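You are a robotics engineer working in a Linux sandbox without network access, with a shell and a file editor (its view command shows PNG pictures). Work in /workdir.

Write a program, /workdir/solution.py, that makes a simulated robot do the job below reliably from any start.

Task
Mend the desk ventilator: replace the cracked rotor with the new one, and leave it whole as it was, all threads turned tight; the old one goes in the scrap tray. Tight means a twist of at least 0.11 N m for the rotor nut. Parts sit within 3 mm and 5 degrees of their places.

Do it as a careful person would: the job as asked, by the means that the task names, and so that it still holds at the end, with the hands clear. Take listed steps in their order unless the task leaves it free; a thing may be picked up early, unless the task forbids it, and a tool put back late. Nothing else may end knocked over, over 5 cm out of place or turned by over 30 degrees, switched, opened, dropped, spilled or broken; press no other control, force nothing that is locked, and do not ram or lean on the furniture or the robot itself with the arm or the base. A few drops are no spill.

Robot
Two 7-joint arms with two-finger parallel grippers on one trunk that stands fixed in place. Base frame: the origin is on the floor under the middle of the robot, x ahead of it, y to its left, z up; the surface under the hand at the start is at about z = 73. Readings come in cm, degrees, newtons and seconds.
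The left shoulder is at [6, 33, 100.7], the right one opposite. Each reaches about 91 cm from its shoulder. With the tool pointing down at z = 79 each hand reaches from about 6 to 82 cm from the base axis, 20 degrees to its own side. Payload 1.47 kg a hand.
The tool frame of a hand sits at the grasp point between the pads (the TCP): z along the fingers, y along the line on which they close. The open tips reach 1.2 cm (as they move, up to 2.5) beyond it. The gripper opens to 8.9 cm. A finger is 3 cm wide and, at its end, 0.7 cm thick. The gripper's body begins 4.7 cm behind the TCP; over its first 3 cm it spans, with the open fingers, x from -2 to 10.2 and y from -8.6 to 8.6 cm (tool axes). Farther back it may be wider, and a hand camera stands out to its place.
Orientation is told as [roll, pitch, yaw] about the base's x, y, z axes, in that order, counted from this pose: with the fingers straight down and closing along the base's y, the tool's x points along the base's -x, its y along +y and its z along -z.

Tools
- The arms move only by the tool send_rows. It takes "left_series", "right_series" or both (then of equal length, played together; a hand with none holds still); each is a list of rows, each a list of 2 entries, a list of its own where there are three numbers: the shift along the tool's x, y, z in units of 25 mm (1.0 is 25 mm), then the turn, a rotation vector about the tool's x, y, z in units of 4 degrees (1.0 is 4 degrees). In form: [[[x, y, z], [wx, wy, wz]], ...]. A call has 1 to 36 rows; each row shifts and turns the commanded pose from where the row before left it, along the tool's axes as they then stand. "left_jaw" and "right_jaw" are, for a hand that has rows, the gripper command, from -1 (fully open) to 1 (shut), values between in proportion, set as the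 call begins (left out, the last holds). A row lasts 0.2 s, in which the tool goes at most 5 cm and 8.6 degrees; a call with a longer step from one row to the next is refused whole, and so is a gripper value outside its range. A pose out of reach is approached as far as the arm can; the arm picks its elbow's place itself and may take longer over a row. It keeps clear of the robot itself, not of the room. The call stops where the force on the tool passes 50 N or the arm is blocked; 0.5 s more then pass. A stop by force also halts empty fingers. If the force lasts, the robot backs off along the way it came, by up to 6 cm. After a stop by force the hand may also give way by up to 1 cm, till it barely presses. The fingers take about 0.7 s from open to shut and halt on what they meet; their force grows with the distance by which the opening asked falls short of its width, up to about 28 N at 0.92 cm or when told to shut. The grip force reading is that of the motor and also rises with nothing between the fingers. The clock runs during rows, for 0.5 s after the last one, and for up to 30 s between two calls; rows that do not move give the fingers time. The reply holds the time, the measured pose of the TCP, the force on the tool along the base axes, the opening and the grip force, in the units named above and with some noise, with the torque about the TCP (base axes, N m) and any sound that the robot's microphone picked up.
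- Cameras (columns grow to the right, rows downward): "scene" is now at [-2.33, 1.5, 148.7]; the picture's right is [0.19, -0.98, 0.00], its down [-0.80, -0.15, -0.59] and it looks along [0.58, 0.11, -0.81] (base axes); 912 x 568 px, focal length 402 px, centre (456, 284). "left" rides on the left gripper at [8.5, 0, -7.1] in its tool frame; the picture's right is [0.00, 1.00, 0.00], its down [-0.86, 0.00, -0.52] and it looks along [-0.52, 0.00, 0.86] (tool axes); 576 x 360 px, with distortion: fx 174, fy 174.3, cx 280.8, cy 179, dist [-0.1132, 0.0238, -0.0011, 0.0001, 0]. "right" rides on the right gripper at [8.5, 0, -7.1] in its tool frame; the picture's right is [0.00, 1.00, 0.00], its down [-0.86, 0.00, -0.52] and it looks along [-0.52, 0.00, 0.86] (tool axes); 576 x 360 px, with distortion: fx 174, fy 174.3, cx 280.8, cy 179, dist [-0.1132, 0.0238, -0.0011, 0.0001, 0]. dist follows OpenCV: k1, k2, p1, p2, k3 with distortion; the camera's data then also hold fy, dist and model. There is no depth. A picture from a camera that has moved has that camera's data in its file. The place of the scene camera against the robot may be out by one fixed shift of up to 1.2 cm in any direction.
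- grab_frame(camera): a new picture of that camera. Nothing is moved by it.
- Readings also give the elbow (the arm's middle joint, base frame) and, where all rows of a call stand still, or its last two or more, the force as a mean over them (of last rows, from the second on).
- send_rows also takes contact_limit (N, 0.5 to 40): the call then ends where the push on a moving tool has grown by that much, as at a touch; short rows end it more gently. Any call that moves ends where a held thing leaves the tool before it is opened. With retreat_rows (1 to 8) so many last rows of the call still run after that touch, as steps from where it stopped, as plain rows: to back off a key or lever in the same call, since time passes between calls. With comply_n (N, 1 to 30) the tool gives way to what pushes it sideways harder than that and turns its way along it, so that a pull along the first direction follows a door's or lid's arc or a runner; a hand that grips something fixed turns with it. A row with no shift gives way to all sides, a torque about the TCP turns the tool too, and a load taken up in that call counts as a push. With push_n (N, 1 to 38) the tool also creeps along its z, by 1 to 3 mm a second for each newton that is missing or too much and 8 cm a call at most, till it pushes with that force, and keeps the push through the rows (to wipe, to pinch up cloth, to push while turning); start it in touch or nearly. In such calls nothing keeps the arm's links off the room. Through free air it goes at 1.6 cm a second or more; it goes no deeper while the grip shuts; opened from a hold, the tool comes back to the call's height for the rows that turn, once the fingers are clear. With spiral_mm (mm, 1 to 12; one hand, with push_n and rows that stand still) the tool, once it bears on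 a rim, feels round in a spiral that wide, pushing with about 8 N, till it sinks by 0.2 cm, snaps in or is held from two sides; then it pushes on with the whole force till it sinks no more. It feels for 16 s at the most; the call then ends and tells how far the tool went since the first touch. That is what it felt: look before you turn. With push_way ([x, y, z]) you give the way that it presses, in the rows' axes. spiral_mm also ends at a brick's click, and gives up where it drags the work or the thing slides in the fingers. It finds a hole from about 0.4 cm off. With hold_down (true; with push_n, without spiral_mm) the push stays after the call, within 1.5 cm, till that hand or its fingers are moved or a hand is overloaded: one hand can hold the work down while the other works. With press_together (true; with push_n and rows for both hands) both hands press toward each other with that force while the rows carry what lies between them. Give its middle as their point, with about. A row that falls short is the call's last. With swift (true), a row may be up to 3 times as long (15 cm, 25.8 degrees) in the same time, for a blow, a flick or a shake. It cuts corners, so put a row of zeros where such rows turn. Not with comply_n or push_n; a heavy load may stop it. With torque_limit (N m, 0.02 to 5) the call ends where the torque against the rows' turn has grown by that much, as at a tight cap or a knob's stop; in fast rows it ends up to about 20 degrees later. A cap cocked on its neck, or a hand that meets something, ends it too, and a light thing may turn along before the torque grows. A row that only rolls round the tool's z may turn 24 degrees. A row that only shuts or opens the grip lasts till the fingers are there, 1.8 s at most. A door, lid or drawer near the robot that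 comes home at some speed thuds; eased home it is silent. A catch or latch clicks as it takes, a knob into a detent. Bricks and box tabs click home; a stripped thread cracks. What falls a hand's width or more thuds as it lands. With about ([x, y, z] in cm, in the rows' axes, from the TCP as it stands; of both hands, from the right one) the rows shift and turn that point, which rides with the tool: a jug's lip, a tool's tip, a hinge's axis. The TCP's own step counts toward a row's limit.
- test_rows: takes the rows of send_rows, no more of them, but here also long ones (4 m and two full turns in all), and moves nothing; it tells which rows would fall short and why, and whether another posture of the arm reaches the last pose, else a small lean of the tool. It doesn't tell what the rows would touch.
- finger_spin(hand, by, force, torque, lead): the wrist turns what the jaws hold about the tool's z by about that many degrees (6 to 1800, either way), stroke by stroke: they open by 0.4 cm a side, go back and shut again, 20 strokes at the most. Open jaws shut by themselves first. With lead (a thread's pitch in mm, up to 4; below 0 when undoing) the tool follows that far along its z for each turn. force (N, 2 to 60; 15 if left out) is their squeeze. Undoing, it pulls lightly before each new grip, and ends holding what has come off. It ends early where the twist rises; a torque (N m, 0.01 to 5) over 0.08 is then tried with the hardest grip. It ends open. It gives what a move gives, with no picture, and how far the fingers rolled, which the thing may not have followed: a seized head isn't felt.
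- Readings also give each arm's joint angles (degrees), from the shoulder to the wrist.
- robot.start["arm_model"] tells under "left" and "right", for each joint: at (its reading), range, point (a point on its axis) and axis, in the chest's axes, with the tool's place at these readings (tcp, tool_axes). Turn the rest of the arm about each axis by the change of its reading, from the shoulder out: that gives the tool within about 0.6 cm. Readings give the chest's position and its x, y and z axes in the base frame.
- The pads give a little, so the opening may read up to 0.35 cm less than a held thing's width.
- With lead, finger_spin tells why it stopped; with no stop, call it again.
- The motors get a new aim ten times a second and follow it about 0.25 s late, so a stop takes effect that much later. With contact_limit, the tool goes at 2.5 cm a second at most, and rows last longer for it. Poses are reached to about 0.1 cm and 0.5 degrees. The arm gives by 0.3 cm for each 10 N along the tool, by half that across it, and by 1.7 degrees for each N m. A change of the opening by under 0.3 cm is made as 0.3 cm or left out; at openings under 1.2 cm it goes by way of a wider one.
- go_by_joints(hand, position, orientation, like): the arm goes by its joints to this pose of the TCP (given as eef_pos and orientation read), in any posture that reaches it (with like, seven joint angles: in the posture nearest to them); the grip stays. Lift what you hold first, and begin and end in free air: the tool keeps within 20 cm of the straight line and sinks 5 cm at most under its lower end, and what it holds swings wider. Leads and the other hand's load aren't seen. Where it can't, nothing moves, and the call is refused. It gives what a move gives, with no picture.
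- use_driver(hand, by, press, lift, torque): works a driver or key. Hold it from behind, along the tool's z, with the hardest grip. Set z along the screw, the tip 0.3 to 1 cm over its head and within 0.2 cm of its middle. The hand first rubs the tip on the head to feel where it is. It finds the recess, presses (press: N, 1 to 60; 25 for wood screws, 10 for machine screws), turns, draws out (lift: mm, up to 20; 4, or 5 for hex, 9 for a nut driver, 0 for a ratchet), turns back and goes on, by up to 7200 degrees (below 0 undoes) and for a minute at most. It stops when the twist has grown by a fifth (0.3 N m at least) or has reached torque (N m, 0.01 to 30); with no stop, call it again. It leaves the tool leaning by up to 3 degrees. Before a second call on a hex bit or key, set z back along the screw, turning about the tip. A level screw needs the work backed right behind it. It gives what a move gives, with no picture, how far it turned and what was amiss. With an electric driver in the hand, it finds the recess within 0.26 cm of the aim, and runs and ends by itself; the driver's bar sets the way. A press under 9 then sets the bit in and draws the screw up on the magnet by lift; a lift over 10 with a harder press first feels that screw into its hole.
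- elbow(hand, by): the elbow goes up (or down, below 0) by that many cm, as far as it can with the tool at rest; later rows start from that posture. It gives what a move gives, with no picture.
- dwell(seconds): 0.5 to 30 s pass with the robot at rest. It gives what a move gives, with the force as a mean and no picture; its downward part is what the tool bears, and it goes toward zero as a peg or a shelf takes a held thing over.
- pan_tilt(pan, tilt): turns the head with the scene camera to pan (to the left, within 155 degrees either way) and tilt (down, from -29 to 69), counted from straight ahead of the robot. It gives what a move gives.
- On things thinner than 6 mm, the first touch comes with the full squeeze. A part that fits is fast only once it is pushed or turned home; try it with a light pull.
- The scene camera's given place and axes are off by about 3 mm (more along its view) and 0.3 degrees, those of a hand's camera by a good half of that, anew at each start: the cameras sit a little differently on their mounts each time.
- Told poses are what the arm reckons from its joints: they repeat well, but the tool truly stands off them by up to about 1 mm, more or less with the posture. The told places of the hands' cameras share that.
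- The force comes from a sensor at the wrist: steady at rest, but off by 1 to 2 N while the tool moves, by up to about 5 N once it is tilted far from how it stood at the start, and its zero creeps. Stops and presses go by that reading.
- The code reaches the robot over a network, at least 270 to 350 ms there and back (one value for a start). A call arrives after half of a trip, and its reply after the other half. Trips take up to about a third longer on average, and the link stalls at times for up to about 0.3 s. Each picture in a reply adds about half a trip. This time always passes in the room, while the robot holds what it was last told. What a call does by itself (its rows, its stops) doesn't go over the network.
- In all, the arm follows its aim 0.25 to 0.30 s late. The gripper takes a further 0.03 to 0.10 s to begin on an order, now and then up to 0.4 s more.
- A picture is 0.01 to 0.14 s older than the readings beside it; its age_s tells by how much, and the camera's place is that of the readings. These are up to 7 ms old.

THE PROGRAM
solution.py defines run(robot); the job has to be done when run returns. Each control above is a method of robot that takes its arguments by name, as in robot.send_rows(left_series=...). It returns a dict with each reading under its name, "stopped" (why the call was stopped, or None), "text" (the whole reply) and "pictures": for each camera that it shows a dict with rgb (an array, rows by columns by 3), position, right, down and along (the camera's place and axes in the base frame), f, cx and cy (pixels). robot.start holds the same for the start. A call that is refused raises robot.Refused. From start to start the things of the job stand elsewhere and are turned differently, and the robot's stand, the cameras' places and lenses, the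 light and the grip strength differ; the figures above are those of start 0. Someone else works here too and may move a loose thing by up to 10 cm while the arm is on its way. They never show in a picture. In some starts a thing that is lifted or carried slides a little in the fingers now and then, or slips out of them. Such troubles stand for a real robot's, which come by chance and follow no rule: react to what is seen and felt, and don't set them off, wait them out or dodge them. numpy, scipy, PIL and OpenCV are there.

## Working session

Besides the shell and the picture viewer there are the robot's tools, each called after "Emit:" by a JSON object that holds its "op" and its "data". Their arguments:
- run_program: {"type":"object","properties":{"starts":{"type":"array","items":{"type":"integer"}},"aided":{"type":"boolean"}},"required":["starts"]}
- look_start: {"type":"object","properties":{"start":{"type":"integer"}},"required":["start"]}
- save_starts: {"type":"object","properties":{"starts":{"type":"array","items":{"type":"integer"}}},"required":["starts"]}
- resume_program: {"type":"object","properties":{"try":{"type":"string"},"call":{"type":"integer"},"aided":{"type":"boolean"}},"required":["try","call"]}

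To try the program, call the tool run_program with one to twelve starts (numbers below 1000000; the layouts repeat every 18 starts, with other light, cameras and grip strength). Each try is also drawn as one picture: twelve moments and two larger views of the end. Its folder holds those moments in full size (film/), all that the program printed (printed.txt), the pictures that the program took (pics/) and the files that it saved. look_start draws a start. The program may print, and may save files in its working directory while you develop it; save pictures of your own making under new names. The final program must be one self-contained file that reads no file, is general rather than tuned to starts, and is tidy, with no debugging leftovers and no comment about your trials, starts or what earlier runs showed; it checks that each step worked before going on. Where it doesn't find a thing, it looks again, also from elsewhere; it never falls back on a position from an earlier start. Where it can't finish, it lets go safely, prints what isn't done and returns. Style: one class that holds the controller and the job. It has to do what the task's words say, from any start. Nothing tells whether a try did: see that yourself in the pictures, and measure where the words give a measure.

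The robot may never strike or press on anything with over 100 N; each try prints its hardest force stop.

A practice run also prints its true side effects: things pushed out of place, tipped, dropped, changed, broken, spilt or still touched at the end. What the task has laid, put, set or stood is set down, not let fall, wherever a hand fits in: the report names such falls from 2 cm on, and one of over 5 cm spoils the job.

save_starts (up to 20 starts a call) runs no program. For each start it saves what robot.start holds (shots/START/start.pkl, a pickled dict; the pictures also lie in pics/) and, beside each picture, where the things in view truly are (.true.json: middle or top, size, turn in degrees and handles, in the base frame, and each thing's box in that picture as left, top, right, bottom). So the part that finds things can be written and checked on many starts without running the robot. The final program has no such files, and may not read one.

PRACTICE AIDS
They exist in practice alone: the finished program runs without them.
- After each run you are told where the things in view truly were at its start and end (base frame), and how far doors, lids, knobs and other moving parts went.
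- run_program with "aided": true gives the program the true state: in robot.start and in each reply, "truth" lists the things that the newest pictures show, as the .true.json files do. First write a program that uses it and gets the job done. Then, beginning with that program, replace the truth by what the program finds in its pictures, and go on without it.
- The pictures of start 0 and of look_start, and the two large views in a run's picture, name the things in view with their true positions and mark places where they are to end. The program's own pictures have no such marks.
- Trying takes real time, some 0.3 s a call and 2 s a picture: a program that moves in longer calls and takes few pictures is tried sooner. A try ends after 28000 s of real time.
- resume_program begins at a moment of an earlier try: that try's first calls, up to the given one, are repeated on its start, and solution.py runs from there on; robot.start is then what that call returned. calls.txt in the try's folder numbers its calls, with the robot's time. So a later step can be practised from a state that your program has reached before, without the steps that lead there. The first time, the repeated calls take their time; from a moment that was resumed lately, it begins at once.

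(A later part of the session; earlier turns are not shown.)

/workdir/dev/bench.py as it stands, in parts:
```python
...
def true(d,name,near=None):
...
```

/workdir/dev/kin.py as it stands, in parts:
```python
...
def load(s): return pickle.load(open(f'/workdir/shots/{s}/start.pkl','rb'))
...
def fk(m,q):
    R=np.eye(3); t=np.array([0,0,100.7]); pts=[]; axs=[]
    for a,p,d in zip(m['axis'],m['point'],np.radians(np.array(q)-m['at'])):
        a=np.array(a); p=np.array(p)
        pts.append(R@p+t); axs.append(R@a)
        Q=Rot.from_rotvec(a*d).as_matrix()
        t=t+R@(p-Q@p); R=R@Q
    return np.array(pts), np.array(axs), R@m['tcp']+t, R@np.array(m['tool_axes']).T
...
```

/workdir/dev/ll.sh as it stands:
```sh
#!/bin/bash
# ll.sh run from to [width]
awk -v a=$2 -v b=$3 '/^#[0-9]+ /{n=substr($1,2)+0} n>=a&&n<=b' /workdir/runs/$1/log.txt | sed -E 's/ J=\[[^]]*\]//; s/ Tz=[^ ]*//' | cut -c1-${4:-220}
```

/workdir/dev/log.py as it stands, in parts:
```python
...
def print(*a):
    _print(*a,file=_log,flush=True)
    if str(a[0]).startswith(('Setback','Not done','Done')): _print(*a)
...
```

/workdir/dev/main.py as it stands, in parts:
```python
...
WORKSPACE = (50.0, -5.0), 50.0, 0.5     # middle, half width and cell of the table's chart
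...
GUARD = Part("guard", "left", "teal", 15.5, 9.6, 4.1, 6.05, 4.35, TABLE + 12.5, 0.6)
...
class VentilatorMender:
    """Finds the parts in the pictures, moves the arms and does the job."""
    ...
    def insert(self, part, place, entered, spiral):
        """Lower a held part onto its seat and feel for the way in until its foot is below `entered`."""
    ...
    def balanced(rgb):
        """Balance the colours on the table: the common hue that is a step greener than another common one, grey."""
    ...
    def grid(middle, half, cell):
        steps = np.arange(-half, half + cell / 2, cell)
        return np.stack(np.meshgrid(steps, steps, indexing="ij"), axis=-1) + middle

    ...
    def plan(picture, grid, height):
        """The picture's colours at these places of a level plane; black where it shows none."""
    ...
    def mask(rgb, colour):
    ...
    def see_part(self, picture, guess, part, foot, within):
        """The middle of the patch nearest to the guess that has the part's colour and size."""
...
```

```bash
cd /workdir && grep -h -B1 "leant on" runs/*/log.txt | cut -c1-600 | head -40
```

```text
#372 1070.2 fit_guard>survey>measure>travel>rest>rise>shift l  p=[59.06,-3.72,95.0] o=[0.3,0.0,138.2] F=[0.2,0.0,-0.1] Tz=0.03 gap=4.57 J=[0,56,69,65,-50,88,15] 
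#373 1072.7 fit_guard>survey>measure>travel>rest l  p=[51.44,8.84,99.58] o=[-0.2,0.3,137.9] F=[0.5,0.0,0.2] Tz=0.03 gap=4.57 J=[-41,42,91,101,-42,83,15] ['the left forearm leant on something,up to 45 N','stopped in row 8 (left hand): the arm was blocked (forearm on something outside); the commanded pose is now th']
Setback in 'fit the guard': stopped in row 8 (left hand): the arm was blocked (forearm on something outside); the commanded pose is now the measured one
#374 1074.0 let_go>release>jaw l  p=[51.38,8.82,99.62] o=[-0.2,0.3,137.8] F=[0.2,0.0,0.2] Tz=0.03 gap=6.16 J=[-41,42,92,101,-42,83,15] ['the left forearm leant on something,up to 17 N']
#375 1075.5 let_go>release>shift l  p=[51.51,8.94,102.58] o=[-0.2,0.3,138.0] F=[0.4,0.0,0.0] Tz=0.03 gap=6.16 J=[-40,40,92,97,-40,86,14] ['the left forearm leant on something,up to 17 N']
#376 1076.7 let_go>rest l  p=[50.9,9.68,102.76] o=[-0.4,0.3,138.0] F=[0.4,0.0,0.2] Tz=0.03 gap=6.16 J=[-43,39,94,98,-40,86,14] ['the left forearm leant on something,up to 38 N','stopped in row 2 (left hand): the arm was blocked (forearm on something outside); the commanded pose is now th']
Setback in clearing the left hand: stopped in row 2 (left hand): the arm was blocked (forearm on something outside); the commanded pose is now the measured one
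#377 1078.0 let_go>release>jaw r  p=[43.96,-41.92,104.03] o=[0.0,0.0,90.0] F=[0.0,-0.8,0.2] Tz=-0.02 gap=8.53 J=[-10,-17,-3,122,-1,75,78] ['the left forearm leant on something,up to 6 N']
--
#379 1080.8 let_go>rest r  p=[44.08,-41.93,104.0] o=[0.0,0.0,90.0] F=[0.2,-0.8,0.3] Tz=-0.01 gap=8.53 J=[-10,-17,-3,122,-1,75,78] 
#380 1082.8 fit_guard>survey>measure>travel>rest l  p=[50.54,9.43,103.01] o=[-0.2,0.4,137.6] F=[0.3,0.0,-0.1] Tz=0.03 gap=6.16 J=[-44,34,92,99,-34,83,10] ['the left forearm leant on something,up to 40 N','hardest press of base,trunk or arm so far: 34 N','stopped in row 2 (left hand): the arm was blocked; the commanded pose is now the measured one']
--
#382 1085.6 let_go>release>shift l  p=[50.54,9.42,106.02] o=[-0.2,0.5,137.5] F=[0.4,0.1,0.3] Tz=0.03 gap=7.78 J=[-43,32,93,95,-33,87,9] ['hardest press of base,trunk or arm so far: 34 N']
#383 1086.9 let_go>rest l  p=[49.8,10.73,105.97] o=[-0.5,0.6,137.2] F=[-0.2,0.1,0.0] Tz=0.02 gap=7.78 J=[-49,32,97,98,-32,86,8] ['the left forearm leant on something,up to 52 N','hardest press of base,trunk or arm so far: 34 N','stopped in row 3 (left hand): the arm was blocked (forearm on something outside); the commanded pose is now th']
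Setback in clearing the left hand: stopped in row 3 (left hand): the arm was blocked (forearm on something outside); the commanded pose is now the measured one
#384 1088.3 let_go>release>shift r  p=[44.02,-41.87,107.01] o=[0.0,0.0,90.0] F=[0.0,-0.9,0.1] Tz=-0.01 gap=8.53 J=[-10,-17,-3,118,-1,80,78] ['the left forearm leant on something,up to 12 N','hardest press of base,trunk or arm so far: 34 N']
#385 1089.7 let_go>rest r  p=[44.07,-42.03,104.04] o=[0.0,0.0,90.0] F=[0.0,-1.2,0.3] Tz=0.0 gap=8.53 J=[-10,-17,-3,122,-1,75,78] ['the left forearm leant on something,up to 10 N','hardest press of base,trunk or arm so far: 34 N']
#386 1091.6 fit_guard>survey>measure>travel>rest l  p=[49.62,10.65,105.99] o=[-0.5,0.7,137.1] F=[0.3,0.1,0.2] Tz=0.03 gap=7.78 J=[-50,29,96,99,-29,85,6] ['the left forearm leant on something,up to 34 N','hardest press of base,trunk or arm so far: 34 N','stopped in row 2 (left hand): the arm was blocked (forearm on something outside); the commanded pose is now th']
--
#388 1094.4 let_go>release>shift l  p=[49.58,10.71,109.01] o=[-0.5,0.7,137.0] F=[0.4,0.0,0.1] Tz=0.03 gap=8.89 J=[-49,28,96,94,-28,89,5] ['hardest press of base,trunk or arm so far: 34 N']
#389 1096.5 let_go>rest l  p=[48.84,11.82,108.52] o=[-0.8,0.8,136.6] F=[0.3,0.2,0.0] Tz=0.04 gap=8.86 J=[-57,25,100,98,-25,86,2] ['the left forearm leant on something,up to 72 N','hardest press of base,trunk or arm so far: 34 N','stopped in row 3 (left hand): the arm was blocked (forearm on something outside); the commanded pose is now th']
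--
#391 1099.2 let_go>rest r  p=[44.06,-41.96,104.01] o=[0.0,0.0,90.0] F=[-0.1,-0.8,-0.1] Tz=-0.01 gap=8.53 J=[-10,-17,-3,122,-1,75,78] ['hardest press of base,trunk or arm so far: 34 N']
#392 1101.3 fit_guard>survey>measure>travel>rest l  p=[48.51,12.26,108.41] o=[-0.9,0.9,136.4] F=[0.3,0.4,0.0] Tz=0.04 gap=8.86 J=[-61,22,102,99,-22,85,0] ['the left forearm leant on something,up to 41 N','hardest press of base,trunk or arm so far: 34 N','stopped in row 2 (left hand): the arm was blocked (forearm on something outside); the commanded pose is now th']
--
#393 1102.8 let_go>release>shift l  p=[48.49,12.23,111.43] o=[-0.9,1.0,136.3] F=[0.3,-0.1,0.3] Tz=0.04 gap=8.89 J=[-59,21,101,94,-21,89,-1] ['hardest press of base,trunk or arm so far: 34 N']
#394 1104.9 let_go>rest l  p=[47.98,13.41,110.45] o=[-0.8,0.9,136.3] F=[0.3,0.0,0.2] Tz=0.03 gap=8.89 J=[-67,20,107,98,-20,87,-2] ['the left forearm leant on something,up to 62 N','hardest press of base,trunk or arm so far: 34 N','stopped in row 3 (left hand): the arm was blocked (forearm on something outside); the commanded pose is now th']
--
#396 1107.7 let_go>rest r  p=[44.01,-42.05,104.03] o=[0.0,0.0,90.0] F=[-0.1,-0.9,0.2] Tz=0.0 gap=8.53 J=[-10,-17,-3,122,-1,75,77] ['hardest press of base,trunk or arm so far: 34 N']
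#397 1109.6 fit_guard>survey>measure>travel>rest l  p=[47.64,13.72,110.24] o=[-1.3,1.0,135.8] F=[0.5,0.1,0.1] Tz=0.03 gap=8.89 J=[-72,19,110,100,-19,86,-4] ['the left forearm leant on something,up to 52 N','hardest press of base,trunk or arm so far: 34 N','stopped in row 2 (left hand): the arm was blocked (forearm on something outside); the commanded pose is now th']
--
#398 1111.1 let_go>release>shift l  p=[47.61,13.69,113.25] o=[-1.3,1.0,135.8] F=[0.1,0.3,0.0] Tz=0.03 gap=8.86 J=[-70,17,108,94,-17,91,-6] ['hardest press of base,trunk or arm so far: 34 N']
#399 1113.3 let_go>rest l  p=[47.11,14.67,112.05] o=[-1.4,1.0,135.5] F=[0.2,0.7,-0.2] Tz=0.04 gap=8.86 J=[-78,18,115,98,-18,89,-6] ['the left forearm leant on something,up to 48 N','hardest press of base,trunk or arm so far: 34 N','stopped in row 3 (left hand): the arm was blocked (forearm on something outside); the commanded pose is now th']
--
#402 1117.5 let_go>release>shift l  p=[47.09,14.64,115.11] o=[-1.4,1.0,135.5] F=[0.2,0.2,0.2] Tz=0.03 gap=8.89 J=[-75,16,112,92,-16,93,-8] ['hardest press of base,trunk or arm so far: 34 N']
#403 1118.9 let_go>rest l  p=[46.72,15.5,113.49] o=[-1.6,0.8,135.4] F=[0.1,0.1,0.0] Tz=0.03 gap=8.89 J=[-78,20,116,96,-19,92,-6] ['the left forearm leant on something,up to 64 N','hardest press of base,trunk or arm so far: 34 N','stopped in row 3 (left hand): the arm was blocked (forearm on something outside); the commanded pose is now th']
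Setback in clearing the left hand: stopped in row 3 (left hand): the arm was blocked (forearm on something outside); the commanded pose is now the measured one
#404 1120.4 let_go>release>shift r  p=[44.07,-41.98,107.03] o=[0.0,0.0,90.0] F=[-0.2,-0.9,-0.1] Tz=-0.01 gap=8.53 J=[-10,-17,-2,118,-1,80,78] ['the left forearm leant on something,up to 14 N','hardest press of base,trunk or arm so far: 34 N']
#405 1121.7 let_go>rest r  p=[43.98,-41.98,103.95] o=[0.1,0.0,90.1] F=[0.0,-1.1,-0.2] Tz=0.0 gap=8.53 J=[-10,-17,-2,122,-1,75,77] ['the left forearm leant on something,up to 11 N','hardest press of base,trunk or arm so far: 34 N']
--
```

```bash
cd /workdir && awk '/^#[0-9]+ /{n=substr($1,2)+0} n>=292&&n<=306' runs/058_start17/log.txt | cut -c1-420; echo; for r in 026_start8 028_start1 029_start1 034_start18; do grep -m1 -B1 "leant on" runs/$r/log.txt | cut -c1-360; done; cat runs/058_start17/printed.txt
```

```text
#292 812.7 fit_new_rotor>pick_up>make_ready>fetch>park>set_down>release>back_off l  p=[39.97,23.66,80.87] o=[0.1,14.7,-90.1] F=[0.3,0.1,0.2] Tz=0.06 gap=4.96 J=[21,-1,1,148,-21,41,128] E=31 
#293 PIC 43 scene fit_new_rotor>pick_up>make_ready>find_loose>find_loose>look_around>scene
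      CHANGED new rotor [44.8, 21.0, 100.6] -55.0 -> [39.8, 24.0, 74.4] -100.0 180
#294 816.1 fit_new_rotor>pick_up>make_ready>find_loose>find_loose>examine>look_down>travel>rise>shift l  p=[39.95,23.66,95.04] o=[0.1,14.7,-90.1] F=[0.9,-0.2,0.0] Tz=0.08 gap=4.93 J=[22,-17,2,137,-14,66,120] E=34 
#295 818.2 fit_new_rotor>pick_up>make_ready>find_loose>find_loose>examine>look_down>travel l  p=[35.63,19.18,95.05] o=[-0.2,0.0,-120.0] F=[0.4,0.4,-0.2] Tz=0.03 gap=4.96 J=[30,-27,-4,145,-2,62,87] E=38 
#296 819.6 fit_new_rotor>pick_up>make_ready>find_loose>find_loose>examine>look_down>jaw l  p=[35.62,19.14,95.02] o=[-0.2,0.0,-120.0] F=[0.4,0.1,0.2] Tz=0.04 gap=6.04 J=[30,-27,-4,145,-2,62,87] E=38 
#297 PIC 44 left fit_new_rotor>pick_up>make_ready>find_loose>find_loose>examine>look_down
#298 823.0 fit_new_rotor>pick_up>make_ready>find_loose>find_loose>examine>look_down>travel l  p=[35.9,20.18,94.75] o=[-0.6,0.3,-125.9] F=[0.3,-0.1,0.1] Tz=0.05 gap=6.04 J=[26,-27,-2,146,-2,62,79] E=37 ['the left forearm leant on something,up to 85 N','hardest press of base,trunk or arm so far: 84 N','stopped in row 3 (left hand): the arm was blocked (forearm on something outside); the commanded pose is now th']
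Setback in 'fit the new rotor': stopped in row 3 (left hand): the arm was blocked (forearm on something outside); the commanded pose is now the measured one
#299 824.3 let_go>withdraw>release>jaw l  p=[35.9,20.18,94.75] o=[-0.6,0.3,-125.9] F=[0.4,0.0,0.1] Tz=0.04 gap=7.63 J=[26,-27,-2,146,-2,62,79] E=37 ['hardest press of base,trunk or arm so far: 84 N']
#300 825.7 let_go>withdraw>release>back_off l  p=[35.87,20.19,97.72] o=[-0.6,0.3,-125.9] F=[0.3,-0.1,0.5] Tz=0.04 gap=7.63 J=[26,-29,-2,142,-2,67,79] E=37 ['hardest press of base,trunk or arm so far: 84 N']
#301 827.3 let_go>rest>swing l  p=[44.06,22.0,103.99] o=[-0.3,0.1,-89.8] F=[0.3,0.1,-0.2] Tz=0.04 gap=7.63 J=[17,-16,-1,121,0,75,107] E=34 ['hardest press of base,trunk or arm so far: 84 N']
#302 830.6 fit_new_rotor>survey>measure>travel l  p=[58.74,-2.2,97.18] o=[0.3,-0.1,-90.0] F=[1.1,-0.2,0.0] Tz=0.03 gap=7.63 J=[29,34,7,70,-4,76,126] E=23 ['hardest press of base,trunk or arm so far: 84 N']
#303 831.9 fit_new_rotor>survey>measure>jaw l  p=[58.72,-2.17,97.13] o=[0.4,-0.2,-90.0] F=[0.7,-0.3,0.4] Tz=0.04 gap=6.04 J=[29,34,7,70,-4,76,126] E=22 ['hardest press of base,trunk or arm so far: 84 N']
#304 833.9 fit_new_rotor>survey>measure>approach l  p=[58.87,-2.0,94.41] o=[-0.2,-0.2,-90.0] F=[1.0,-0.1,0.5] Tz=0.04 gap=6.04 J=[28,34,7,73,-4,73,126] E=23 ['hardest press of base,trunk or arm so far: 84 N']
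#305 PIC 45 left fit_new_rotor>survey>measure
#306 PIC 46 scene fit_new_rotor>pick_up>make_ready>find_loose>find_loose>look_around>scene

#372 1070.2 fit_guard>survey>measure>travel>rest>rise>shift l  p=[59.06,-3.72,95.0] o=[0.3,0.0,138.2] F=[0.2,0.0,-0.1] Tz=0.03 gap=4.57 J=[0,56,69,65,-50,88,15] 
#373 1072.7 fit_guard>survey>measure>travel>rest l  p=[51.44,8.84,99.58] o=[-0.2,0.3,137.9] F=[0.5,0.0,0.2] Tz=0.03 gap=4.57 J=[-41,42,91,101,-42,83,15] ['the left forearm leant on something,up to 45 N','stopped in row 8 (left hand): the arm was blocked (forearm on something outside); the commanded pose is now th']
#18 549.5 park>set_down r  p=[51.01,-50.06,84.07] o=[-0.4,75.3,158.8] F=[-2.5,0.5,-2.0] Tz=0.03 gap=2.16 J=[-37,46,16,152,-2,-91,-12] inhand [0.08,-0.01,2.17] tilt 75 
#19 552.7 park>set_down r  p=[50.92,-50.12,79.25] o=[-0.4,75.3,158.8] F=[-2.4,0.7,-2.1] Tz=0.01 gap=2.16 J=[-47,60,24,146,-7,-95,-24] inhand [0.1,-0.07,2.14] tilt 75 ['the right forearm leant on something,up to 22 N','stopped in row 12 (right hand): the arm was blocked (forearm on something outside); the commanded pose is now ']
#192 PIC 33 left samples
#193 952.9 tip>travel l  p=[41.17,34.75,94.89] o=[0.2,-22.8,-88.2] F=[-0.2,0.4,-0.1] Tz=0.0 gap=6.04 J=[8,-20,-23,140,17,64,71] ['the left forearm leant on something,up to 19 N','stopped in row 4 (left hand): the force on the tool passed its limit at 50 N (the readings are from after the ']
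#22 297.6 take_guard_off>put_aside>pick_up>find_loose>lay_flat>take>rise>shift l  p=[46.91,-10.63,95.11] o=[0.2,59.8,-144.0] F=[-1.1,0.2,0.0] Tz=-0.11 gap=4.07 J=[69,34,-4,87,-56,83,122] inhand [-0.06,0.03,3.7] tilt 64 
#23 301.2 take_guard_off>put_aside>pick_up>find_loose>lay_flat>park>free_place>rest l  p=[43.85,21.44,103.67] o=[-0.6,0.0,-144.5] F=[0.2,0.1,-0.7] Tz=0.01 gap=4.03 J=[47,-18,-26,122,-8,75,60] inhand [-0.06,0.05,4.27] tilt 4 ['the left forearm leant on something,up to 45 N','hardest press of base,trunk or arm so far: 44 N']
Setback in 'take the guard off': the guard is not in the fingers
Setback-drop new rotor call 197 from r=10.4 b=107 z=22.1 -> r=16.2 b=103 z=1.6 tilt 171
Setback in 'fit the new rotor': the new rotor is not in the fingers
Setback in 'fit the new rotor': the new rotor is not in the fingers
Setback in 'fit the new rotor': stopped in row 3 (left hand): the arm was blocked (forearm on something outside); the commanded pose is now the measured one
Setback-test fit the new rotor OK 
Setback-drop nut call 389 from r=0.1 b=312 z=22.0 -> r=0.1 b=139 z=13.6 tilt 0
Setback in 'screw the nut on tight': the nut is not in the fingers
Setback-test screw the nut on tight OK 
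Setback-drop left clip call 464 from r=12.1 b=132 z=22.0 -> r=11.6 b=130 z=1.0 tilt 180
Setback in 'fit the left clip': the left clip is not in the fingers
Setback in 'fit the left clip': the left clip is not in the fingers
Setback-test fit the left clip OK 
Done.
```

View /workdir/runs/058_start17/film.png

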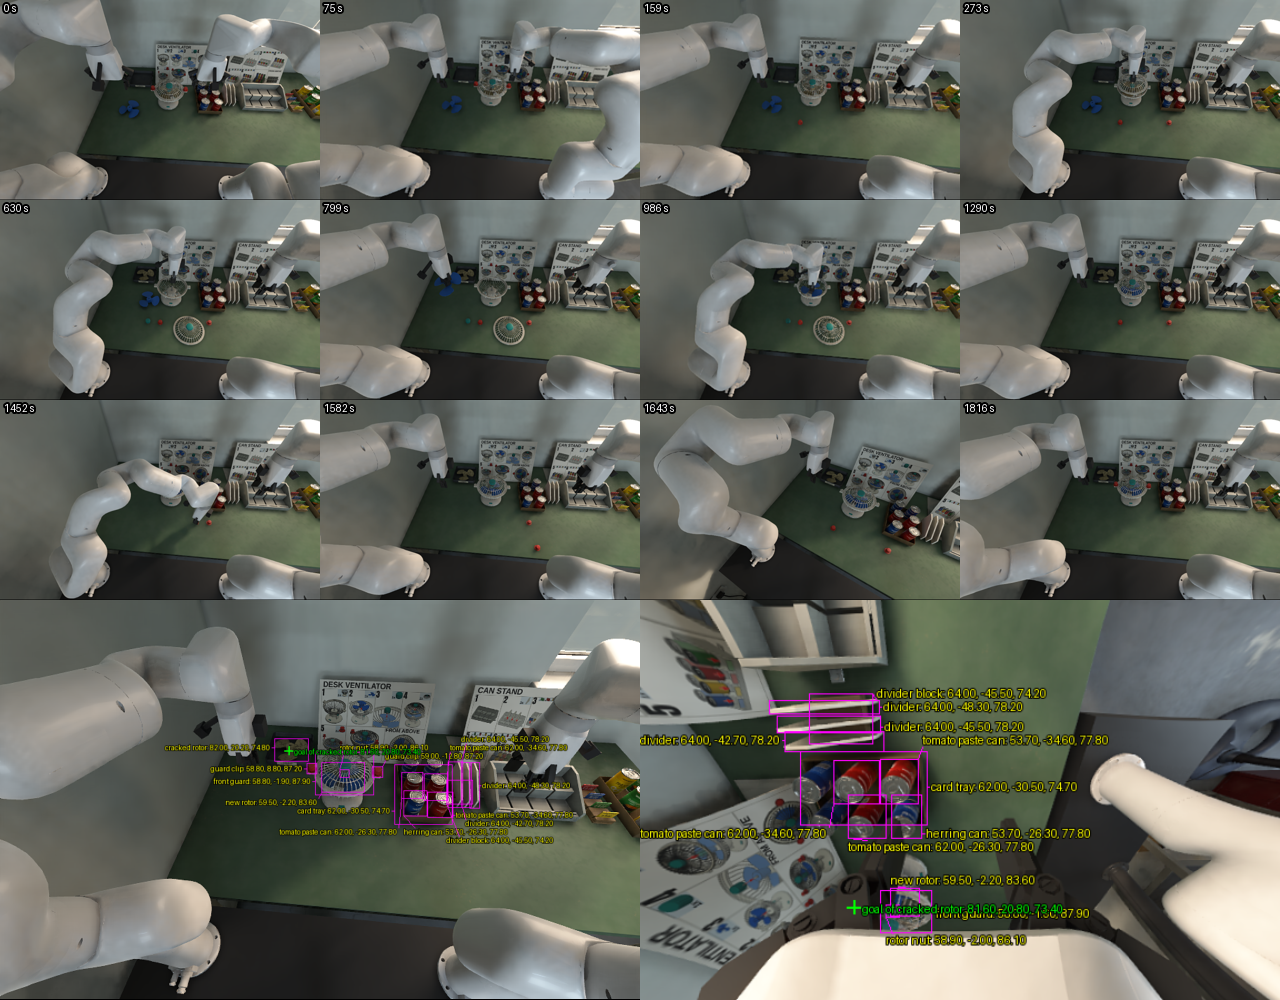

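```bash
cd /workdir && cat dev/kin.py; sed -n 295,302p runs/058_start17/calls.txt | cut -c1-700; cat dev/pk.py; python3 - <<'E'
import pickle
s=pickle.load(open('shots/17/start.pkl','rb'))
import pprint
pprint.pprint(s['arm_model']['left'])
print(s['left_elbow'],s['left_joint angles'], s['chest position'])
E
```

```text
import pickle, numpy as np, cv2
from scipy.spatial.transform import Rotation as Rot
def load(s): return pickle.load(open(f'/workdir/shots/{s}/start.pkl','rb'))
def ray(p,u,v):
    if 'dist' in p:
        K=np.array([[p['f'],0,p['cx']],[0,p['fy'],p['cy']],[0,0,1]])
        x,y=cv2.undistortPoints(np.array([[[u,v]]],float),K,np.array(p['dist']))[0,0]
    else: x,y=(u-p['cx'])/p['f'],(v-p['cy'])/p['f']
    return x*p['right']+y*p['down']+p['along']
def onz(p,u,v,z):
    d=ray(p,u,v); return p['position']+d*(z-p['position'][2])/d[2]
def fk(m,q):
    R=np.eye(3); t=np.array([0,0,100.7]); pts=[]; axs=[]
    for a,p,d in zip(m['axis'],m['point'],np.radians(np.array(q)-m['at'])):
        a=np.array(a); p=np.array(p)
        pts.append(R@p+t); axs.append(R@a)
        Q=Rot.from_rotvec(a*d).as_matrix()
        t=t+R@(p-Q@p); R=R@Q
    return np.array(pts), np.array(axs), R@m['tcp']+t, R@np.array(m['tool_axes']).T
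if __name__=='__main__':
    np.set_printoptions(precision=1,suppress=True)
    d=load(0); p=d['pictures']['scene']
    for uv in [(243,385),(300,272),(330,215),(470,155),(600,465)]: print(uv,onz(p,*uv,73))
    m=d['arm_model']['left']
    for q in [m['at'],[14,-42,2,145,1,77,69],[8,-42,7,145,4,77,102],[-29.7,71.5,100.4,87.4,-72.3,100.4,-174.8],[-22.1,103.0,131.0,102.1,-96.3,133.0,-128.5]]:
        P,A,t,R=fk(m,q); print(q,'\n p3',P[2],'elbow',P[3],A[3],'wrist',P[4],A[5],'tcp',t)
    for s in range(18):
        d=load(s); print(s,d['left_eef_pos'],d['left_joint angles'],d['left_elbow'],d['right_eef_pos'],d['right_joint angles'],d['head pan, tilt'],d['pictures']['scene']['f'])
295 818.2 s send_rows
296 819.6 s send_rows
297 820.0 s grab_frame
298 823.0 s send_rows
299 824.3 s send_rows
300 825.7 s send_rows
301 827.3 s go_by_joints
302 830.6 s send_rows
import sys,pickle,cv2,glob,numpy as np
# pk.py run_glob where_substring cols scale -> /tmp/a.png
def load(f):
    d=pickle.load(open(f,'rb')); d['pic']['rgb']=cv2.imdecode(d['pic'].pop('png'),1); d['file']=f; return d
if __name__=='__main__':
    ims=[]
    for f in sorted(glob.glob(f'/workdir/runs/{sys.argv[1]}/p[0-9]*.pkl')):
        d=load(f)
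        sel=sys.argv[2]
        if (sel[0].isdigit() and str(int(f[-7:-4])) in sel.split(',')) or (not sel[0].isdigit() and all(w in d['cam']+':'+'>'.join(d['where']) for w in sel.split('+'))):
            im=d['pic']['rgb'][...,::-1]; sc=float(sys.argv[4])*576/im.shape[1]
            im=cv2.resize(im,(int(576*float(sys.argv[4])),int(360*float(sys.argv[4]))),interpolation=cv2.INTER_AREA)
            cv2.putText(im,f.split('/')[-2]+' '+f[-7:-4],(2,12),0,0.4,(0,255,255),1); ims.append(im)
    c=int(sys.argv[3]); ims+= [ims[0]*0]*(-len(ims)%c)
    cv2.imwrite('/tmp/a.png',np.vstack([np.hstack(ims[i:i+c]) for i in range(0,len(ims),c)]))
{'at': [21.21, -31.62, 2.56, 117.65, 1.26, 93.8, -156.6],
 'axis': [[0.0, 0.0, -1.0],
          [0.3619, 0.9322, 0.0],
          [0.4888, -0.1897, -0.8515],
          [0.3969, 0.9176, 0.0234],
          [-0.915, 0.3976, -0.0688],
          [0.3984, 0.9172, 0.0014],
          [-0.0028, -0.0003, 1.0]],
 'point': [[6.0, 33.0, 0.0],
           [6.0, 33.0, 0.0],
           [-8.32, 38.56, 24.95],
           [-4.24, 36.72, 27.7],
           [26.53, 23.15, 37.79],
           [26.53, 23.15, 37.79],
           [33.53, 20.13, 28.1]],
 'range': [[-175.0, 175.0],
           [-116.0, 118.0],
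           [-175.0, 175.0],
           [-3.0, 181.0],
           [-175.0, 175.0],
           [-95.0, 178.0],
           [-175.0, 175.0]],
 'slides': [False, False, False, False, False, False, False],
 'tcp': [33.58, 20.13, 13.12],
 'tool_axes': [[-1.0, 0.0014, -0.0028],
               [0.0014, 1.0, 0.0003],
               [0.0028, 0.0003, -1.0]]}
[-4.31, 36.69, 128.42] [21.2, -31.6, 2.6, 117.7, 1.3, 93.8, -156.6] [0.01, 0.01, 100.68]
```

View /workdir/runs/058_start17/film/10_1643s.png

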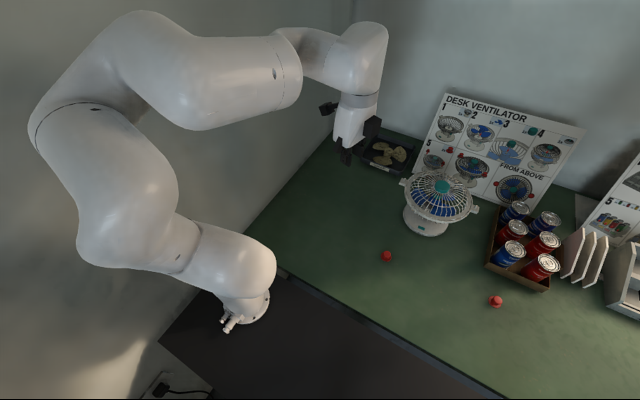

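```bash
cd /workdir && cat > dev/t26.py <<'E'
import sys,glob,re,numpy as np,json
sys.path.insert(0,'/workdir/dev')
from kin import *
import pk
exec(open('/workdir/dev/main.py').read())
np.set_printoptions(precision=1,suppress=True,linewidth=200)
m=load(0)['arm_model']['left']
class R: start={}
V=VentilatorMender(R)
rows=[]
for f in sorted(glob.glob('/workdir/runs/0[3-5]*/log.txt')):
    run=f.split('/')[-2]
    ps=sorted(glob.glob(f[:-7]+'p[0-9]*.pkl'))
    if len(ps)<3: continue
    c=pickle.load(open(ps[-1],'rb'))['centre']
    best=[]
    for l in open(f):
        mm=re.match(r'#(\d+) \S+ (\S+) l .*J=(\[[^\]]*\])',l)
        if not mm: continue
        q=json.loads(mm[3]); P,A,t,_=fk(m,q)
        y=max((P[3]+s*6*A[3])[1] for s in(1,-1))+5.5
        best.append((round(y-c[1],1),mm[1],mm[2][-50:],q,'LEANT' if 'leant' in l else ''))
    if best: rows.append((max(best),run,round(c[1]),[b for b in best if b[4]][:1]))
for r in sorted(rows,reverse=True)[:25]: print(r)
E
python3 dev/t26.py; python3 - <<'E'
import sys; sys.path.insert(0,'/workdir/dev')
from kin import *
import pk,glob
exec(open('/workdir/dev/main.py').read())
class R: start={}
V=VentilatorMender(R)
for s in range(18):
    p=dict(load(s)['pictures']['scene']); p['rgb']=V.balanced(np.float32(p['rgb']))
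    g=V.grid((55,30),30,0.5); m=V.mask(V.plan(p,g,73),'table')
    e=[g[i,np.flatnonzero(m[i]).max(),1] for i in range(0,100,4) if m[i].any()]
    import json
    t=[t for t in json.load(open(glob.glob(f'/workdir/shots/{s}/**/*scene*.true.json',recursive=True)[0])) if t['name']=='desk ventilator'] if 0 else None
    V.centre=np.array([60,3.]); c=V.see_part(p,WORKSPACE[0],GUARD,GUARD.seat,32.)
    print(s,np.percentile(e,[50,70,85]),None if c is None else c.round(1))
E
```

```text
((np.float64(50.8), '23', 'e>pick_up>find_loose>lay_flat>park>free_place>rest', [47, -18, -26, 122, -8, 75, 60], 'LEANT'), '034_start18', -2, [(np.float64(50.8), '23', 'e>pick_up>find_loose>lay_flat>park>free_place>rest', [47, -18, -26, 122, -8, 75, 60], 'LEANT')])
((np.float64(50.5), '296', '_ready>find_loose>find_loose>examine>look_down>jaw', [30, -27, -4, 145, -2, 62, 87], ''), '058_start17', -2, [(np.float64(50.0), '298', 'ady>find_loose>find_loose>examine>look_down>travel', [26, -27, -2, 146, -2, 62, 79], 'LEANT')])
((np.float64(49.9), '174', 'ff>put_aside>pick_up>make_ready>turn_over>back_off', [28, -18, -19, 148, 100, 71, -134], ''), '058_start9', -2, [])
((np.float64(49.6), '222', 'ady>find_loose>find_loose>examine>look_down>travel', [23, -30, 5, 147, 3, 63, 71], ''), '058_start1', -2, [])
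((np.float64(49.4), '358', 'tor>pick_up>find_loose>lay_flat>triangulate>travel', [20, -30, 1, 148, 8, 48, -28], ''), '037_start9', -2, [])
((np.float64(49.4), '158', 'ff>put_aside>pick_up>make_ready>turn_over>back_off', [26, -17, -18, 148, 100, 72, -134], ''), '047_start14', -2, [])
((np.float64(49.4), '12', '>find_loose>find_loose>lay_flat>triangulate>travel', [20, -30, 1, 148, 8, 48, -28], ''), '042_start9', -2, [])
((np.float64(49.1), '275', 'scrap_old_rotor>grip>jaw', [30, -34, 20, 150, 16, 48, -12], ''), '047_start3', -2, [])
((np.float64(49.1), '1349', 'ck_up>make_ready>find_loose>find_loose>examine>jaw', [22, -32, 8, 145, 4, 66, 72], ''), '047_start1', -2, [])
((np.float64(49.0), '198', 'fit_nut>pick_up>find_loose>examine>travel', [20, -31, 6, 148, 4, 63, 69], ''), '033_start19', -2, [])
((np.float64(49.0), '194', 'fit_nut>pick_up>find_loose>examine>travel', [22, -30, 6, 148, 4, 63, 71], ''), '037_start1', -2, [])
((np.float64(48.9), '197', 'ady>find_loose>find_loose>examine>look_down>travel', [22, -28, 6, 146, 4, 62, 70], ''), '053_start36', -2, [])
((np.float64(48.9), '196', 'ady>find_loose>find_loose>examine>look_down>travel', [16, -30, 0, 145, 0, 65, 47], ''), '058_start12', -2, [])
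((np.float64(48.9), '189', 'ady>find_loose>find_loose>examine>look_down>travel', [23, -28, 5, 147, 2, 62, 71], ''), '055_start505', -2, [])
((np.float64(48.8), '478', 'let_go>rest', [29, -17, -11, 122, -3, 74, 139], ''), '037_start5', -2, [])
((np.float64(48.7), '203', 'ady>find_loose>find_loose>examine>look_down>travel', [17, -26, 0, 142, 0, 64, 47], ''), '053_start30', -2, [])
((np.float64(48.7), '175', 'ady>find_loose>find_loose>examine>look_down>travel', [17, -27, 0, 142, 0, 65, 48], ''), '055_start48', -2, [])
((np.float64(48.4), '138', 'e>pick_up>find_loose>lay_flat>park>free_place>rest', [28, -16, -10, 122, -3, 75, 43], ''), '037_start2', -2, [])
((np.float64(48.3), '298', 'fit_clip>rest', [23, -17, -6, 123, -2, 74, 108], ''), '053_start29', -2, [])
((np.float64(48.3), '217', 'or>pick_up>find_loose>examine>sight>measure>travel', [15, -23, -3, 139, -2, 64, 42], ''), '037_start12', -2, [])
((np.float64(48.2), '317', 'fit_clip>rest', [22, -17, -5, 122, -1, 74, 107], ''), '033_start26', -2, [])
((np.float64(48.1), '499', 'let_go>rest', [26, -17, -8, 122, -2, 75, 108], ''), '047_start8', -2, [])
((np.float64(47.9), '91', 'lip_off>put_aside>pick_up>move_tumbled>travel>rest', [22, -16, -6, 121, -1, 75, 122], ''), '032_start14', -2, [])
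((np.float64(47.9), '281', 'fit_clip>rest', [22, -17, -5, 122, -2, 74, 108], ''), '032_start3', -2, [])
((np.float64(47.8), '408', 'fit_clip>rest', [22, -16, -6, 122, -2, 75, 108], ''), '047_start2', -2, [])
0 [48.  48.5 48.5] [58.4 -2.8]
1 [49. 49. 49.] [57.9 -2.1]
2 [49. 49. 49.] [58.3 -1.3]
3 [48.5 48.5 48.5] [60.  -2.4]
4 [53. 53. 53.] [57.5  2.4]
5 [48.5 48.5 48.5] [58.7 -2.6]
6 [54. 54. 54.] [63.6  3.5]
7 [58.5 58.5 58.5] [64.   8.2]
8 [49. 49. 49.] [58.9 -1.7]
9 [48.5 48.5 48.5] [58.3 -2.1]
10 [49. 49. 49.] [58.5 -1.9]
11 [48.5 48.5 48.7] [58.4 -1. ]
12 [49. 49. 49.] [57.1 -1.3]
13 [53. 53. 53.] [57.6  2.7]
14 [49. 49. 49.] [63.  -1.7]
15 [53.5 54.  54. ] [63.4  3.1]
16 [49.5 49.5 50. ] [59.4 -1.5]
17 [48.5 48.5 48.5] [59.1 -1.9]
```

```bash
cd /workdir && cat runs/058_start7/printed.txt | cut -c1-200; dev/ll.sh 058_start7 436 452 260; echo ...; dev/ll.sh 058_start7 470 530 230 | grep -v "jaw \|approach" | head -70
```

```text
Setback-drop right clip call 92 from r=18.2 b=247 z=22.1 -> r=19.1 b=243 z=1.0 tilt 0
Setback in 'take the right clip off': the right clip is not in the fingers
Setback-test take the right clip off OK 
Setback-drop guard call 138 from r=9.7 b=206 z=22.0 -> r=11.5 b=203 z=9.7 tilt 66
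Setback in 'take the guard off': the guard is not in the fingers
Setback-test take the guard off OK 
Setback in 'put the old rotor in the scrap tray': stopped in row 10 (left hand): the held thing left the tool; the commanded pose is now the measured one
Setback-drop left clip call 370 from r=12.8 b=142 z=22.0 -> r=11.2 b=115 z=1.0 tilt 180
Setback in 'fit the left clip': the left clip is not in the fingers
Setback in 'fit the left clip': the left clip is not in the fingers
Setback in 'fit the left clip': nothing was felt under the hand
Setback in 'fit the left clip': the left clip is not in the fingers
Setback in 'fit the left clip': the left clip is nowhere to be seen
Setback in 'fit the left clip': the left clip is nowhere to be seen
Setback in 'fit the left clip': the left clip is nowhere to be seen
Setback in 'fit the left clip': the left clip is nowhere to be seen
Setback-test fit the left clip FAILED 
Not done: fit the left clip; fit the right clip
#436 1270.2 fit_clip>pick_up>make_ready>fetch>grip>settle>approach r  p=[36.03,-35.12,78.55] o=[-0.3,-14.8,104.9] F=[-1.0,-1.1,1.1] gap=5.25 E=-34 
#437 1271.2 fit_clip>pick_up>make_ready>fetch>grip>settle r  p=[36.11,-35.13,78.64] o=[-0.3,-14.8,104.9] F=[-0.8,-1.2,0.8] gap=5.25 E=-34 
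#438 1273.3 fit_clip>pick_up>make_ready>fetch>grip r  p=[36.0,-34.51,76.17] o=[-0.3,-14.8,104.9] F=[-0.2,-0.8,0.6] gap=5.25 E=-34 
#439 1275.2 fit_clip>pick_up>make_ready>fetch>grip>jaw r  p=[35.98,-34.5,76.19] o=[-0.3,-14.8,104.9] F=[-0.5,-0.8,0.7] gap=3.26 E=-34 
#440 1276.9 fit_clip>pick_up>make_ready>fetch>take>shift r  p=[36.0,-34.48,76.99] o=[-0.3,-14.8,104.9] F=[-0.3,-0.5,0.2] gap=3.26 E=-34 
#441 1278.3 fit_clip>pick_up>make_ready>fetch>take>rise r  p=[35.94,-34.51,82.98] o=[-0.3,-14.7,104.9] F=[-0.6,-0.9,0.7] gap=3.26 E=-35 inhand [-0.36,0.01,2.35] tilt 180 
#442 1280.0 fit_clip>pick_up>make_ready>fetch>take>rise r  p=[42.94,-34.46,86.93] o=[-0.2,-14.8,104.9] F=[-0.6,-0.7,0.5] gap=3.26 E=-34 inhand [-0.41,-0.01,2.31] tilt 180 
#443 1281.8 fit_clip>pick_up>make_ready>fetch>take>rise>shift r  p=[42.97,-34.49,94.99] o=[-0.2,-14.8,104.9] F=[-0.2,-0.8,0.5] gap=3.26 E=-35 inhand [-0.36,0.04,2.26] tilt 180 
#444 1283.7 fit_clip>pick_up>make_ready>fetch>park>free_place>rest r  p=[44.02,-41.96,104.04] o=[0.3,0.0,105.2] F=[-0.6,-0.5,0.5] gap=3.26 E=-35 inhand [-0.38,0.01,2.34] tilt 165 
#445 PIC 75 scene fit_clip>pick_up>make_ready>fetch>park>free_place>scene
      CLIP [43.9, -41.6, 101.7] 165
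      CLIP [55.2, -8.9, 74.0] 0
#446 1289.8 fit_clip>pick_up>make_ready>fetch>park>travel r  p=[43.17,12.48,97.21] o=[-0.2,0.1,105.2] F=[-0.4,-0.5,0.4] gap=3.26 E=-22 inhand [-0.33,-0.01,2.31] tilt 165 ['right hand out of reach,approached as far as the arm can: row 23 (row 23: the arm would 
#447 1290.9 fit_clip>pick_up>make_ready>fetch>park>set_down r  p=[43.17,12.43,97.13] o=[-0.2,0.1,105.2] F=[-0.7,-0.3,0.4] gap=3.26 E=-22 inhand [-0.38,-0.02,2.33] tilt 165 ['right hand out of reach,approached as far as the arm can: row 1 (row 1: the arm would 
#448 1292.0 fit_clip>pick_up>make_ready>fetch>park>set_down r  p=[43.06,12.49,97.02] o=[-0.2,0.1,105.2] F=[-0.4,-0.3,0.6] gap=3.26 E=-22 inhand [-0.32,-0.02,2.32] tilt 165 ['right hand out of reach,approached as far as the arm can: row 1 (row 1: the arm would 
#449 1293.8 fit_clip>pick_up>make_ready>fetch>park>set_down>touch r  p=[43.15,12.47,95.06] o=[-0.2,0.1,105.1] F=[-0.5,-0.4,0.8] gap=3.26 E=-22 inhand [-0.34,-0.03,2.36] tilt 165 ['right hand out of reach,approached as far as the arm can: row 4 (row 4: the arm 
Setback in 'fit the left clip': nothing was felt under the hand
#450 1299.5 let_go>park>free_place>rest r  p=[43.79,-42.12,103.98] o=[-0.1,0.1,105.1] F=[-0.5,-0.1,0.6] gap=3.26 E=-35 inhand [-0.34,0.01,2.28] tilt 165 
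#451 PIC 76 scene let_go>park>free_place>scene
#452 1305.6 let_go>park>travel r  p=[43.14,12.5,97.37] o=[-0.2,0.1,105.2] F=[-0.6,-0.8,0.5] gap=3.26 E=-22 inhand [-0.3,-0.03,2.27] tilt 165 ['right hand out of reach,approached as far as the arm can: row 23 (row 23: the arm would meet the other arm; s']
...
#471 PIC 81 left fit_clip>pick_up>make_ready>find_loose>find_loose>examine>inspect>sight>measure
      LIE left clip [43.25 12.65] [ 0.  0. -1.] true ([43.3, 12.6, 74.0], 180, -102.0)
      FIND left clip left 270 0 [43.25 12.65] 73.0 [ 0.  0. -1.] true ([43.3, 12.6, 74.0], 180)
#472 1354.9 fit_clip>pick_up>make_ready>move_tumbled>travel l  p=[43.21,12.56,95.02] o=[0.3,0.2,-89.9] F=[-0.3,0.0,-0.5] gap=6.02 E=32 
#475 1364.8 fit_clip>pick_up>make_ready>move_tumbled>grip>settle l  p=[43.22,12.62,78.37] o=[-0.2,-0.3,-90.0] F=[-0.5,0.1,-0.2] gap=5.28 E=29 
#476 1366.7 fit_clip>pick_up>make_ready>move_tumbled>grip l  p=[43.29,12.67,75.95] o=[-0.3,-0.3,-90.0] F=[-0.5,-0.1,-0.1] gap=5.28 E=28 
#478 1371.1 fit_clip>pick_up>make_ready>move_tumbled>take>rise>shift l  p=[43.21,12.69,95.04] o=[-0.2,-0.3,-90.0] F=[-0.4,-0.2,-0.1] gap=3.14 E=32 inhand [0.01,-0.01,-0.26] tilt 180 
#479 1373.1 fit_clip>pick_up>make_ready>move_tumbled>park>free_place>rest l  p=[43.95,21.95,104.04] o=[-0.2,0.0,-89.5] F=[-0.8,-0.7,-0.3] gap=3.14 E=33 inhand [-0.05,0.05,-0.26] tilt 180 
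#480 PIC 82 scene fit_clip>pick_up>make_ready>move_tumbled>park>free_place>scene
      CLIP [44.0, 21.9, 104.3] 180
#481 1379.0 fit_clip>pick_up>make_ready>move_tumbled>park>travel l  p=[44.44,-18.05,97.13] o=[0.1,0.0,-120.3] F=[-0.6,-0.7,-0.2] gap=3.14 E=18 inhand [-0.06,-0.01,-0.27] tilt 180 
#482 1381.2 fit_clip>pick_up>make_ready>move_tumbled>park>set_down l  p=[44.49,-17.94,83.74] o=[0.0,0.0,-120.3] F=[-0.4,0.0,-0.4] gap=3.14 E=17 inhand [0.04,-0.01,-0.26] tilt 180 
#483 1384.5 fit_clip>pick_up>make_ready>move_tumbled>park>set_down l  p=[44.5,-17.94,77.83] o=[0.0,0.0,-120.3] F=[-0.3,0.2,-0.5] gap=3.14 E=16 inhand [-0.05,0.03,-0.27] tilt 180 
#484 1388.2 fit_clip>pick_up>make_ready>move_tumbled>park>set_down>touch l  p=[44.48,-17.96,75.44] o=[0.0,0.0,-120.3] F=[-0.3,0.0,0.1] gap=3.14 E=16 inhand [-0.02,0.04,-0.26] tilt 180 ['TOUCH']
#486 1391.7 fit_clip>pick_up>make_ready>move_tumbled>park>set_down>release>back_off l  p=[44.48,-17.9,78.25] o=[0.0,0.0,-120.3] F=[-0.3,0.0,-0.2] gap=4.74 E=16 
#487 PIC 83 scene fit_clip>pick_up>make_ready>find_loose>find_loose>look_around>scene
      CLIP [44.7, -18.6, 74.0] 180
      CLIP [55.2, -8.9, 74.0] 0
#488 1395.0 fit_clip>pick_up>make_ready>find_loose>find_loose>look_around>rest>rise>shift l  p=[44.37,-17.94,95.06] o=[0.0,0.0,-120.3] F=[-0.2,0.1,-0.4] gap=4.74 E=18 
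#489 1399.2 fit_clip>pick_up>make_ready>find_loose>find_loose>look_around>rest l  p=[43.94,21.97,104.09] o=[0.2,-0.2,-119.9] F=[-0.7,-0.4,0.1] gap=4.74 E=33 
#490 1400.8 fit_clip>pick_up>make_ready>find_loose>find_loose>look_around>scene l  p=[43.94,21.98,104.09] o=[0.2,-0.1,-119.8] F=[-0.6,-0.2,-0.1] gap=4.74 E=33 
#491 PIC 84 scene fit_clip>pick_up>make_ready>find_loose>find_loose>look_around>scene
#492 1405.4 fit_clip>pick_up>make_ready>find_loose>find_loose>examine>look_down>travel r  p=[45.68,-10.37,97.02] o=[0.1,0.4,90.2] F=[0.0,-0.3,0.3] gap=4.83 E=-31 
#494 PIC 85 right fit_clip>pick_up>make_ready>find_loose>find_loose>examine>look_down
#495 1409.0 fit_clip>pick_up>make_ready>find_loose>find_loose>examine>inspect>sight>measure>travel r  p=[44.6,-18.62,96.92] o=[-0.1,-0.2,90.0] F=[-0.5,-0.5,0.4] gap=6.05 E=-33 
#497 PIC 86 right fit_clip>pick_up>make_ready>find_loose>find_loose>examine>inspect>sight>measure
      LIE left clip [ 44.61 -18.66] [ 0.  0. -1.] true ([44.7, -18.6, 74.0], 180, -135.0)
      FIND left clip right -270 0 [ 44.61 -18.66] 73.0 [ 0.  0. -1.] true ([44.7, -18.6, 74.0], 180)
#498 1418.7 fit_clip>pick_up>make_ready>move_tumbled>travel r  p=[44.6,-18.67,95.0] o=[-0.1,-0.1,90.0] F=[-0.7,-0.7,0.1] gap=6.05 E=-32 
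#501 1429.8 fit_clip>pick_up>make_ready>move_tumbled>grip r  p=[44.56,-18.75,75.84] o=[-0.1,-0.1,90.0] F=[-0.2,-0.7,0.9] gap=5.25 E=-30 
#503 1434.6 fit_clip>pick_up>make_ready>move_tumbled>take>rise>shift r  p=[44.54,-18.67,94.97] o=[0.0,0.1,89.9] F=[-0.3,-0.2,0.4] gap=3.17 E=-32 inhand [-0.07,0.04,1.87] tilt 180 
#504 1437.7 fit_clip>pick_up>make_ready>move_tumbled>free_place>rest r  p=[44.01,-41.98,104.03] o=[0.1,0.0,89.9] F=[-0.4,-0.3,0.4] gap=3.17 E=-34 inhand [-0.08,0.01,1.83] tilt 180 
#505 1439.3 fit_clip>pick_up>make_ready>move_tumbled>free_place>scene l  p=[43.94,21.98,104.09] o=[0.2,-0.1,-119.8] F=[-0.4,0.0,-0.1] gap=4.74 E=33 
#506 PIC 87 scene fit_clip>pick_up>make_ready>move_tumbled>free_place>scene
      CLIP [44.0, -41.9, 102.2] 180
#507 1443.7 fit_clip>pick_up>make_ready>move_tumbled>travel r  p=[44.6,-19.07,97.06] o=[-0.3,0.2,120.1] F=[-0.7,-0.7,0.5] gap=3.17 E=-33 inhand [-0.07,-0.03,1.76] tilt 180 
#508 1445.7 fit_clip>pick_up>make_ready>move_tumbled>set_down r  p=[44.4,-19.03,83.97] o=[-0.2,0.2,120.1] F=[-0.8,-0.4,0.7] gap=3.17 E=-31 inhand [-0.03,-0.01,1.87] tilt 180 
#509 1449.2 fit_clip>pick_up>make_ready>move_tumbled>set_down r  p=[44.5,-18.96,77.73] o=[-0.1,0.2,120.1] F=[-0.4,-0.4,0.7] gap=3.17 E=-30 inhand [-0.06,-0.03,1.83] tilt 180 
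#510 1452.8 fit_clip>pick_up>make_ready>move_tumbled>set_down>touch r  p=[44.51,-18.92,75.46] o=[-0.1,0.2,120.1] F=[-0.4,-0.5,0.4] gap=3.17 E=-29 inhand [-0.03,0.0,1.36] tilt 180 ['TOUCH']
#512 1456.3 fit_clip>pick_up>make_ready>move_tumbled>set_down>release>back_off r  p=[44.48,-18.94,78.45] o=[-0.1,0.2,120.1] F=[-0.8,-0.8,0.8] gap=4.77 E=-30 
#513 1458.9 fit_clip>pick_up>make_ready>move_tumbled>look_down>travel>rise>shift r  p=[44.48,-18.98,95.01] o=[-0.2,0.2,120.1] F=[-0.3,-0.3,0.1] gap=4.77 E=-33 
#514 1460.6 fit_clip>pick_up>make_ready>move_tumbled>look_down>travel r  p=[40.26,-11.6,95.01] o=[0.1,-0.3,120.1] F=[-0.6,-0.4,0.8] gap=4.77 E=-32 
#516 PIC 88 right fit_clip>pick_up>make_ready>move_tumbled>look_down
      CLIP [44.5, -18.9, 74.0] 180
#517 1464.0 fit_clip>pick_up>make_ready>move_tumbled>inspect>sight>measure>travel r  p=[44.54,-19.01,95.04] o=[-0.2,0.2,120.0] F=[-0.3,-0.5,0.8] gap=6.05 E=-33 
#519 PIC 89 right fit_clip>pick_up>make_ready>move_tumbled>inspect>sight>measure
#521 PIC 90 right fit_clip>pick_up>make_ready>move_tumbled>inspect>sight>measure
      LIE left clip [ 44.49 -18.88] [ 0.  0. -1.] true ([44.5, -18.9, 74.0], 180, -105.0)
#522 1475.1 fit_clip>pick_up>make_ready>move_tumbled>tip>travel>rise>shift r  p=[44.21,-18.39,94.98] o=[-0.2,0.3,119.9] F=[0.1,-0.6,0.4] gap=6.05 E=-33 
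#523 1477.0 fit_clip>pick_up>make_ready>move_tumbled>tip>travel r  p=[44.94,-19.62,94.97] o=[-0.3,-25.1,120.2] F=[-0.6,-1.2,0.7] gap=6.05 E=-33 
#526 1487.1 fit_clip>pick_up>make_ready>move_tumbled>tip>grip>settle r  p=[45.49,-20.56,78.48] o=[0.1,-25.3,119.6] F=[-0.7,-1.2,0.7] gap=5.25 E=-31 
#527 1488.9 fit_clip>pick_up>make_ready>move_tumbled>tip>grip r  p=[44.87,-19.63,76.27] o=[0.2,-25.3,119.6] F=[-1.1,-1.5,0.5] gap=5.25 E=-30 
#529 1493.3 fit_clip>pick_up>make_ready>move_tumbled>tip>take>rise>shift r  p=[44.85,-19.58,95.07] o=[0.1,-25.2,119.6] F=[-0.5,-1.6,0.4] gap=3.17 E=-33 inhand [0.2,-0.09,2.42] tilt 180 
#530 1496.6 fit_clip>pick_up>make_ready>move_tumbled>tip>travel r  p=[43.78,-17.58,95.02] o=[0.2,50.2,120.2] F=[-0.3,0.8,-0.5] gap=3.17 E=-29 inhand [0.19,-0.02,2.45] tilt 105 
```

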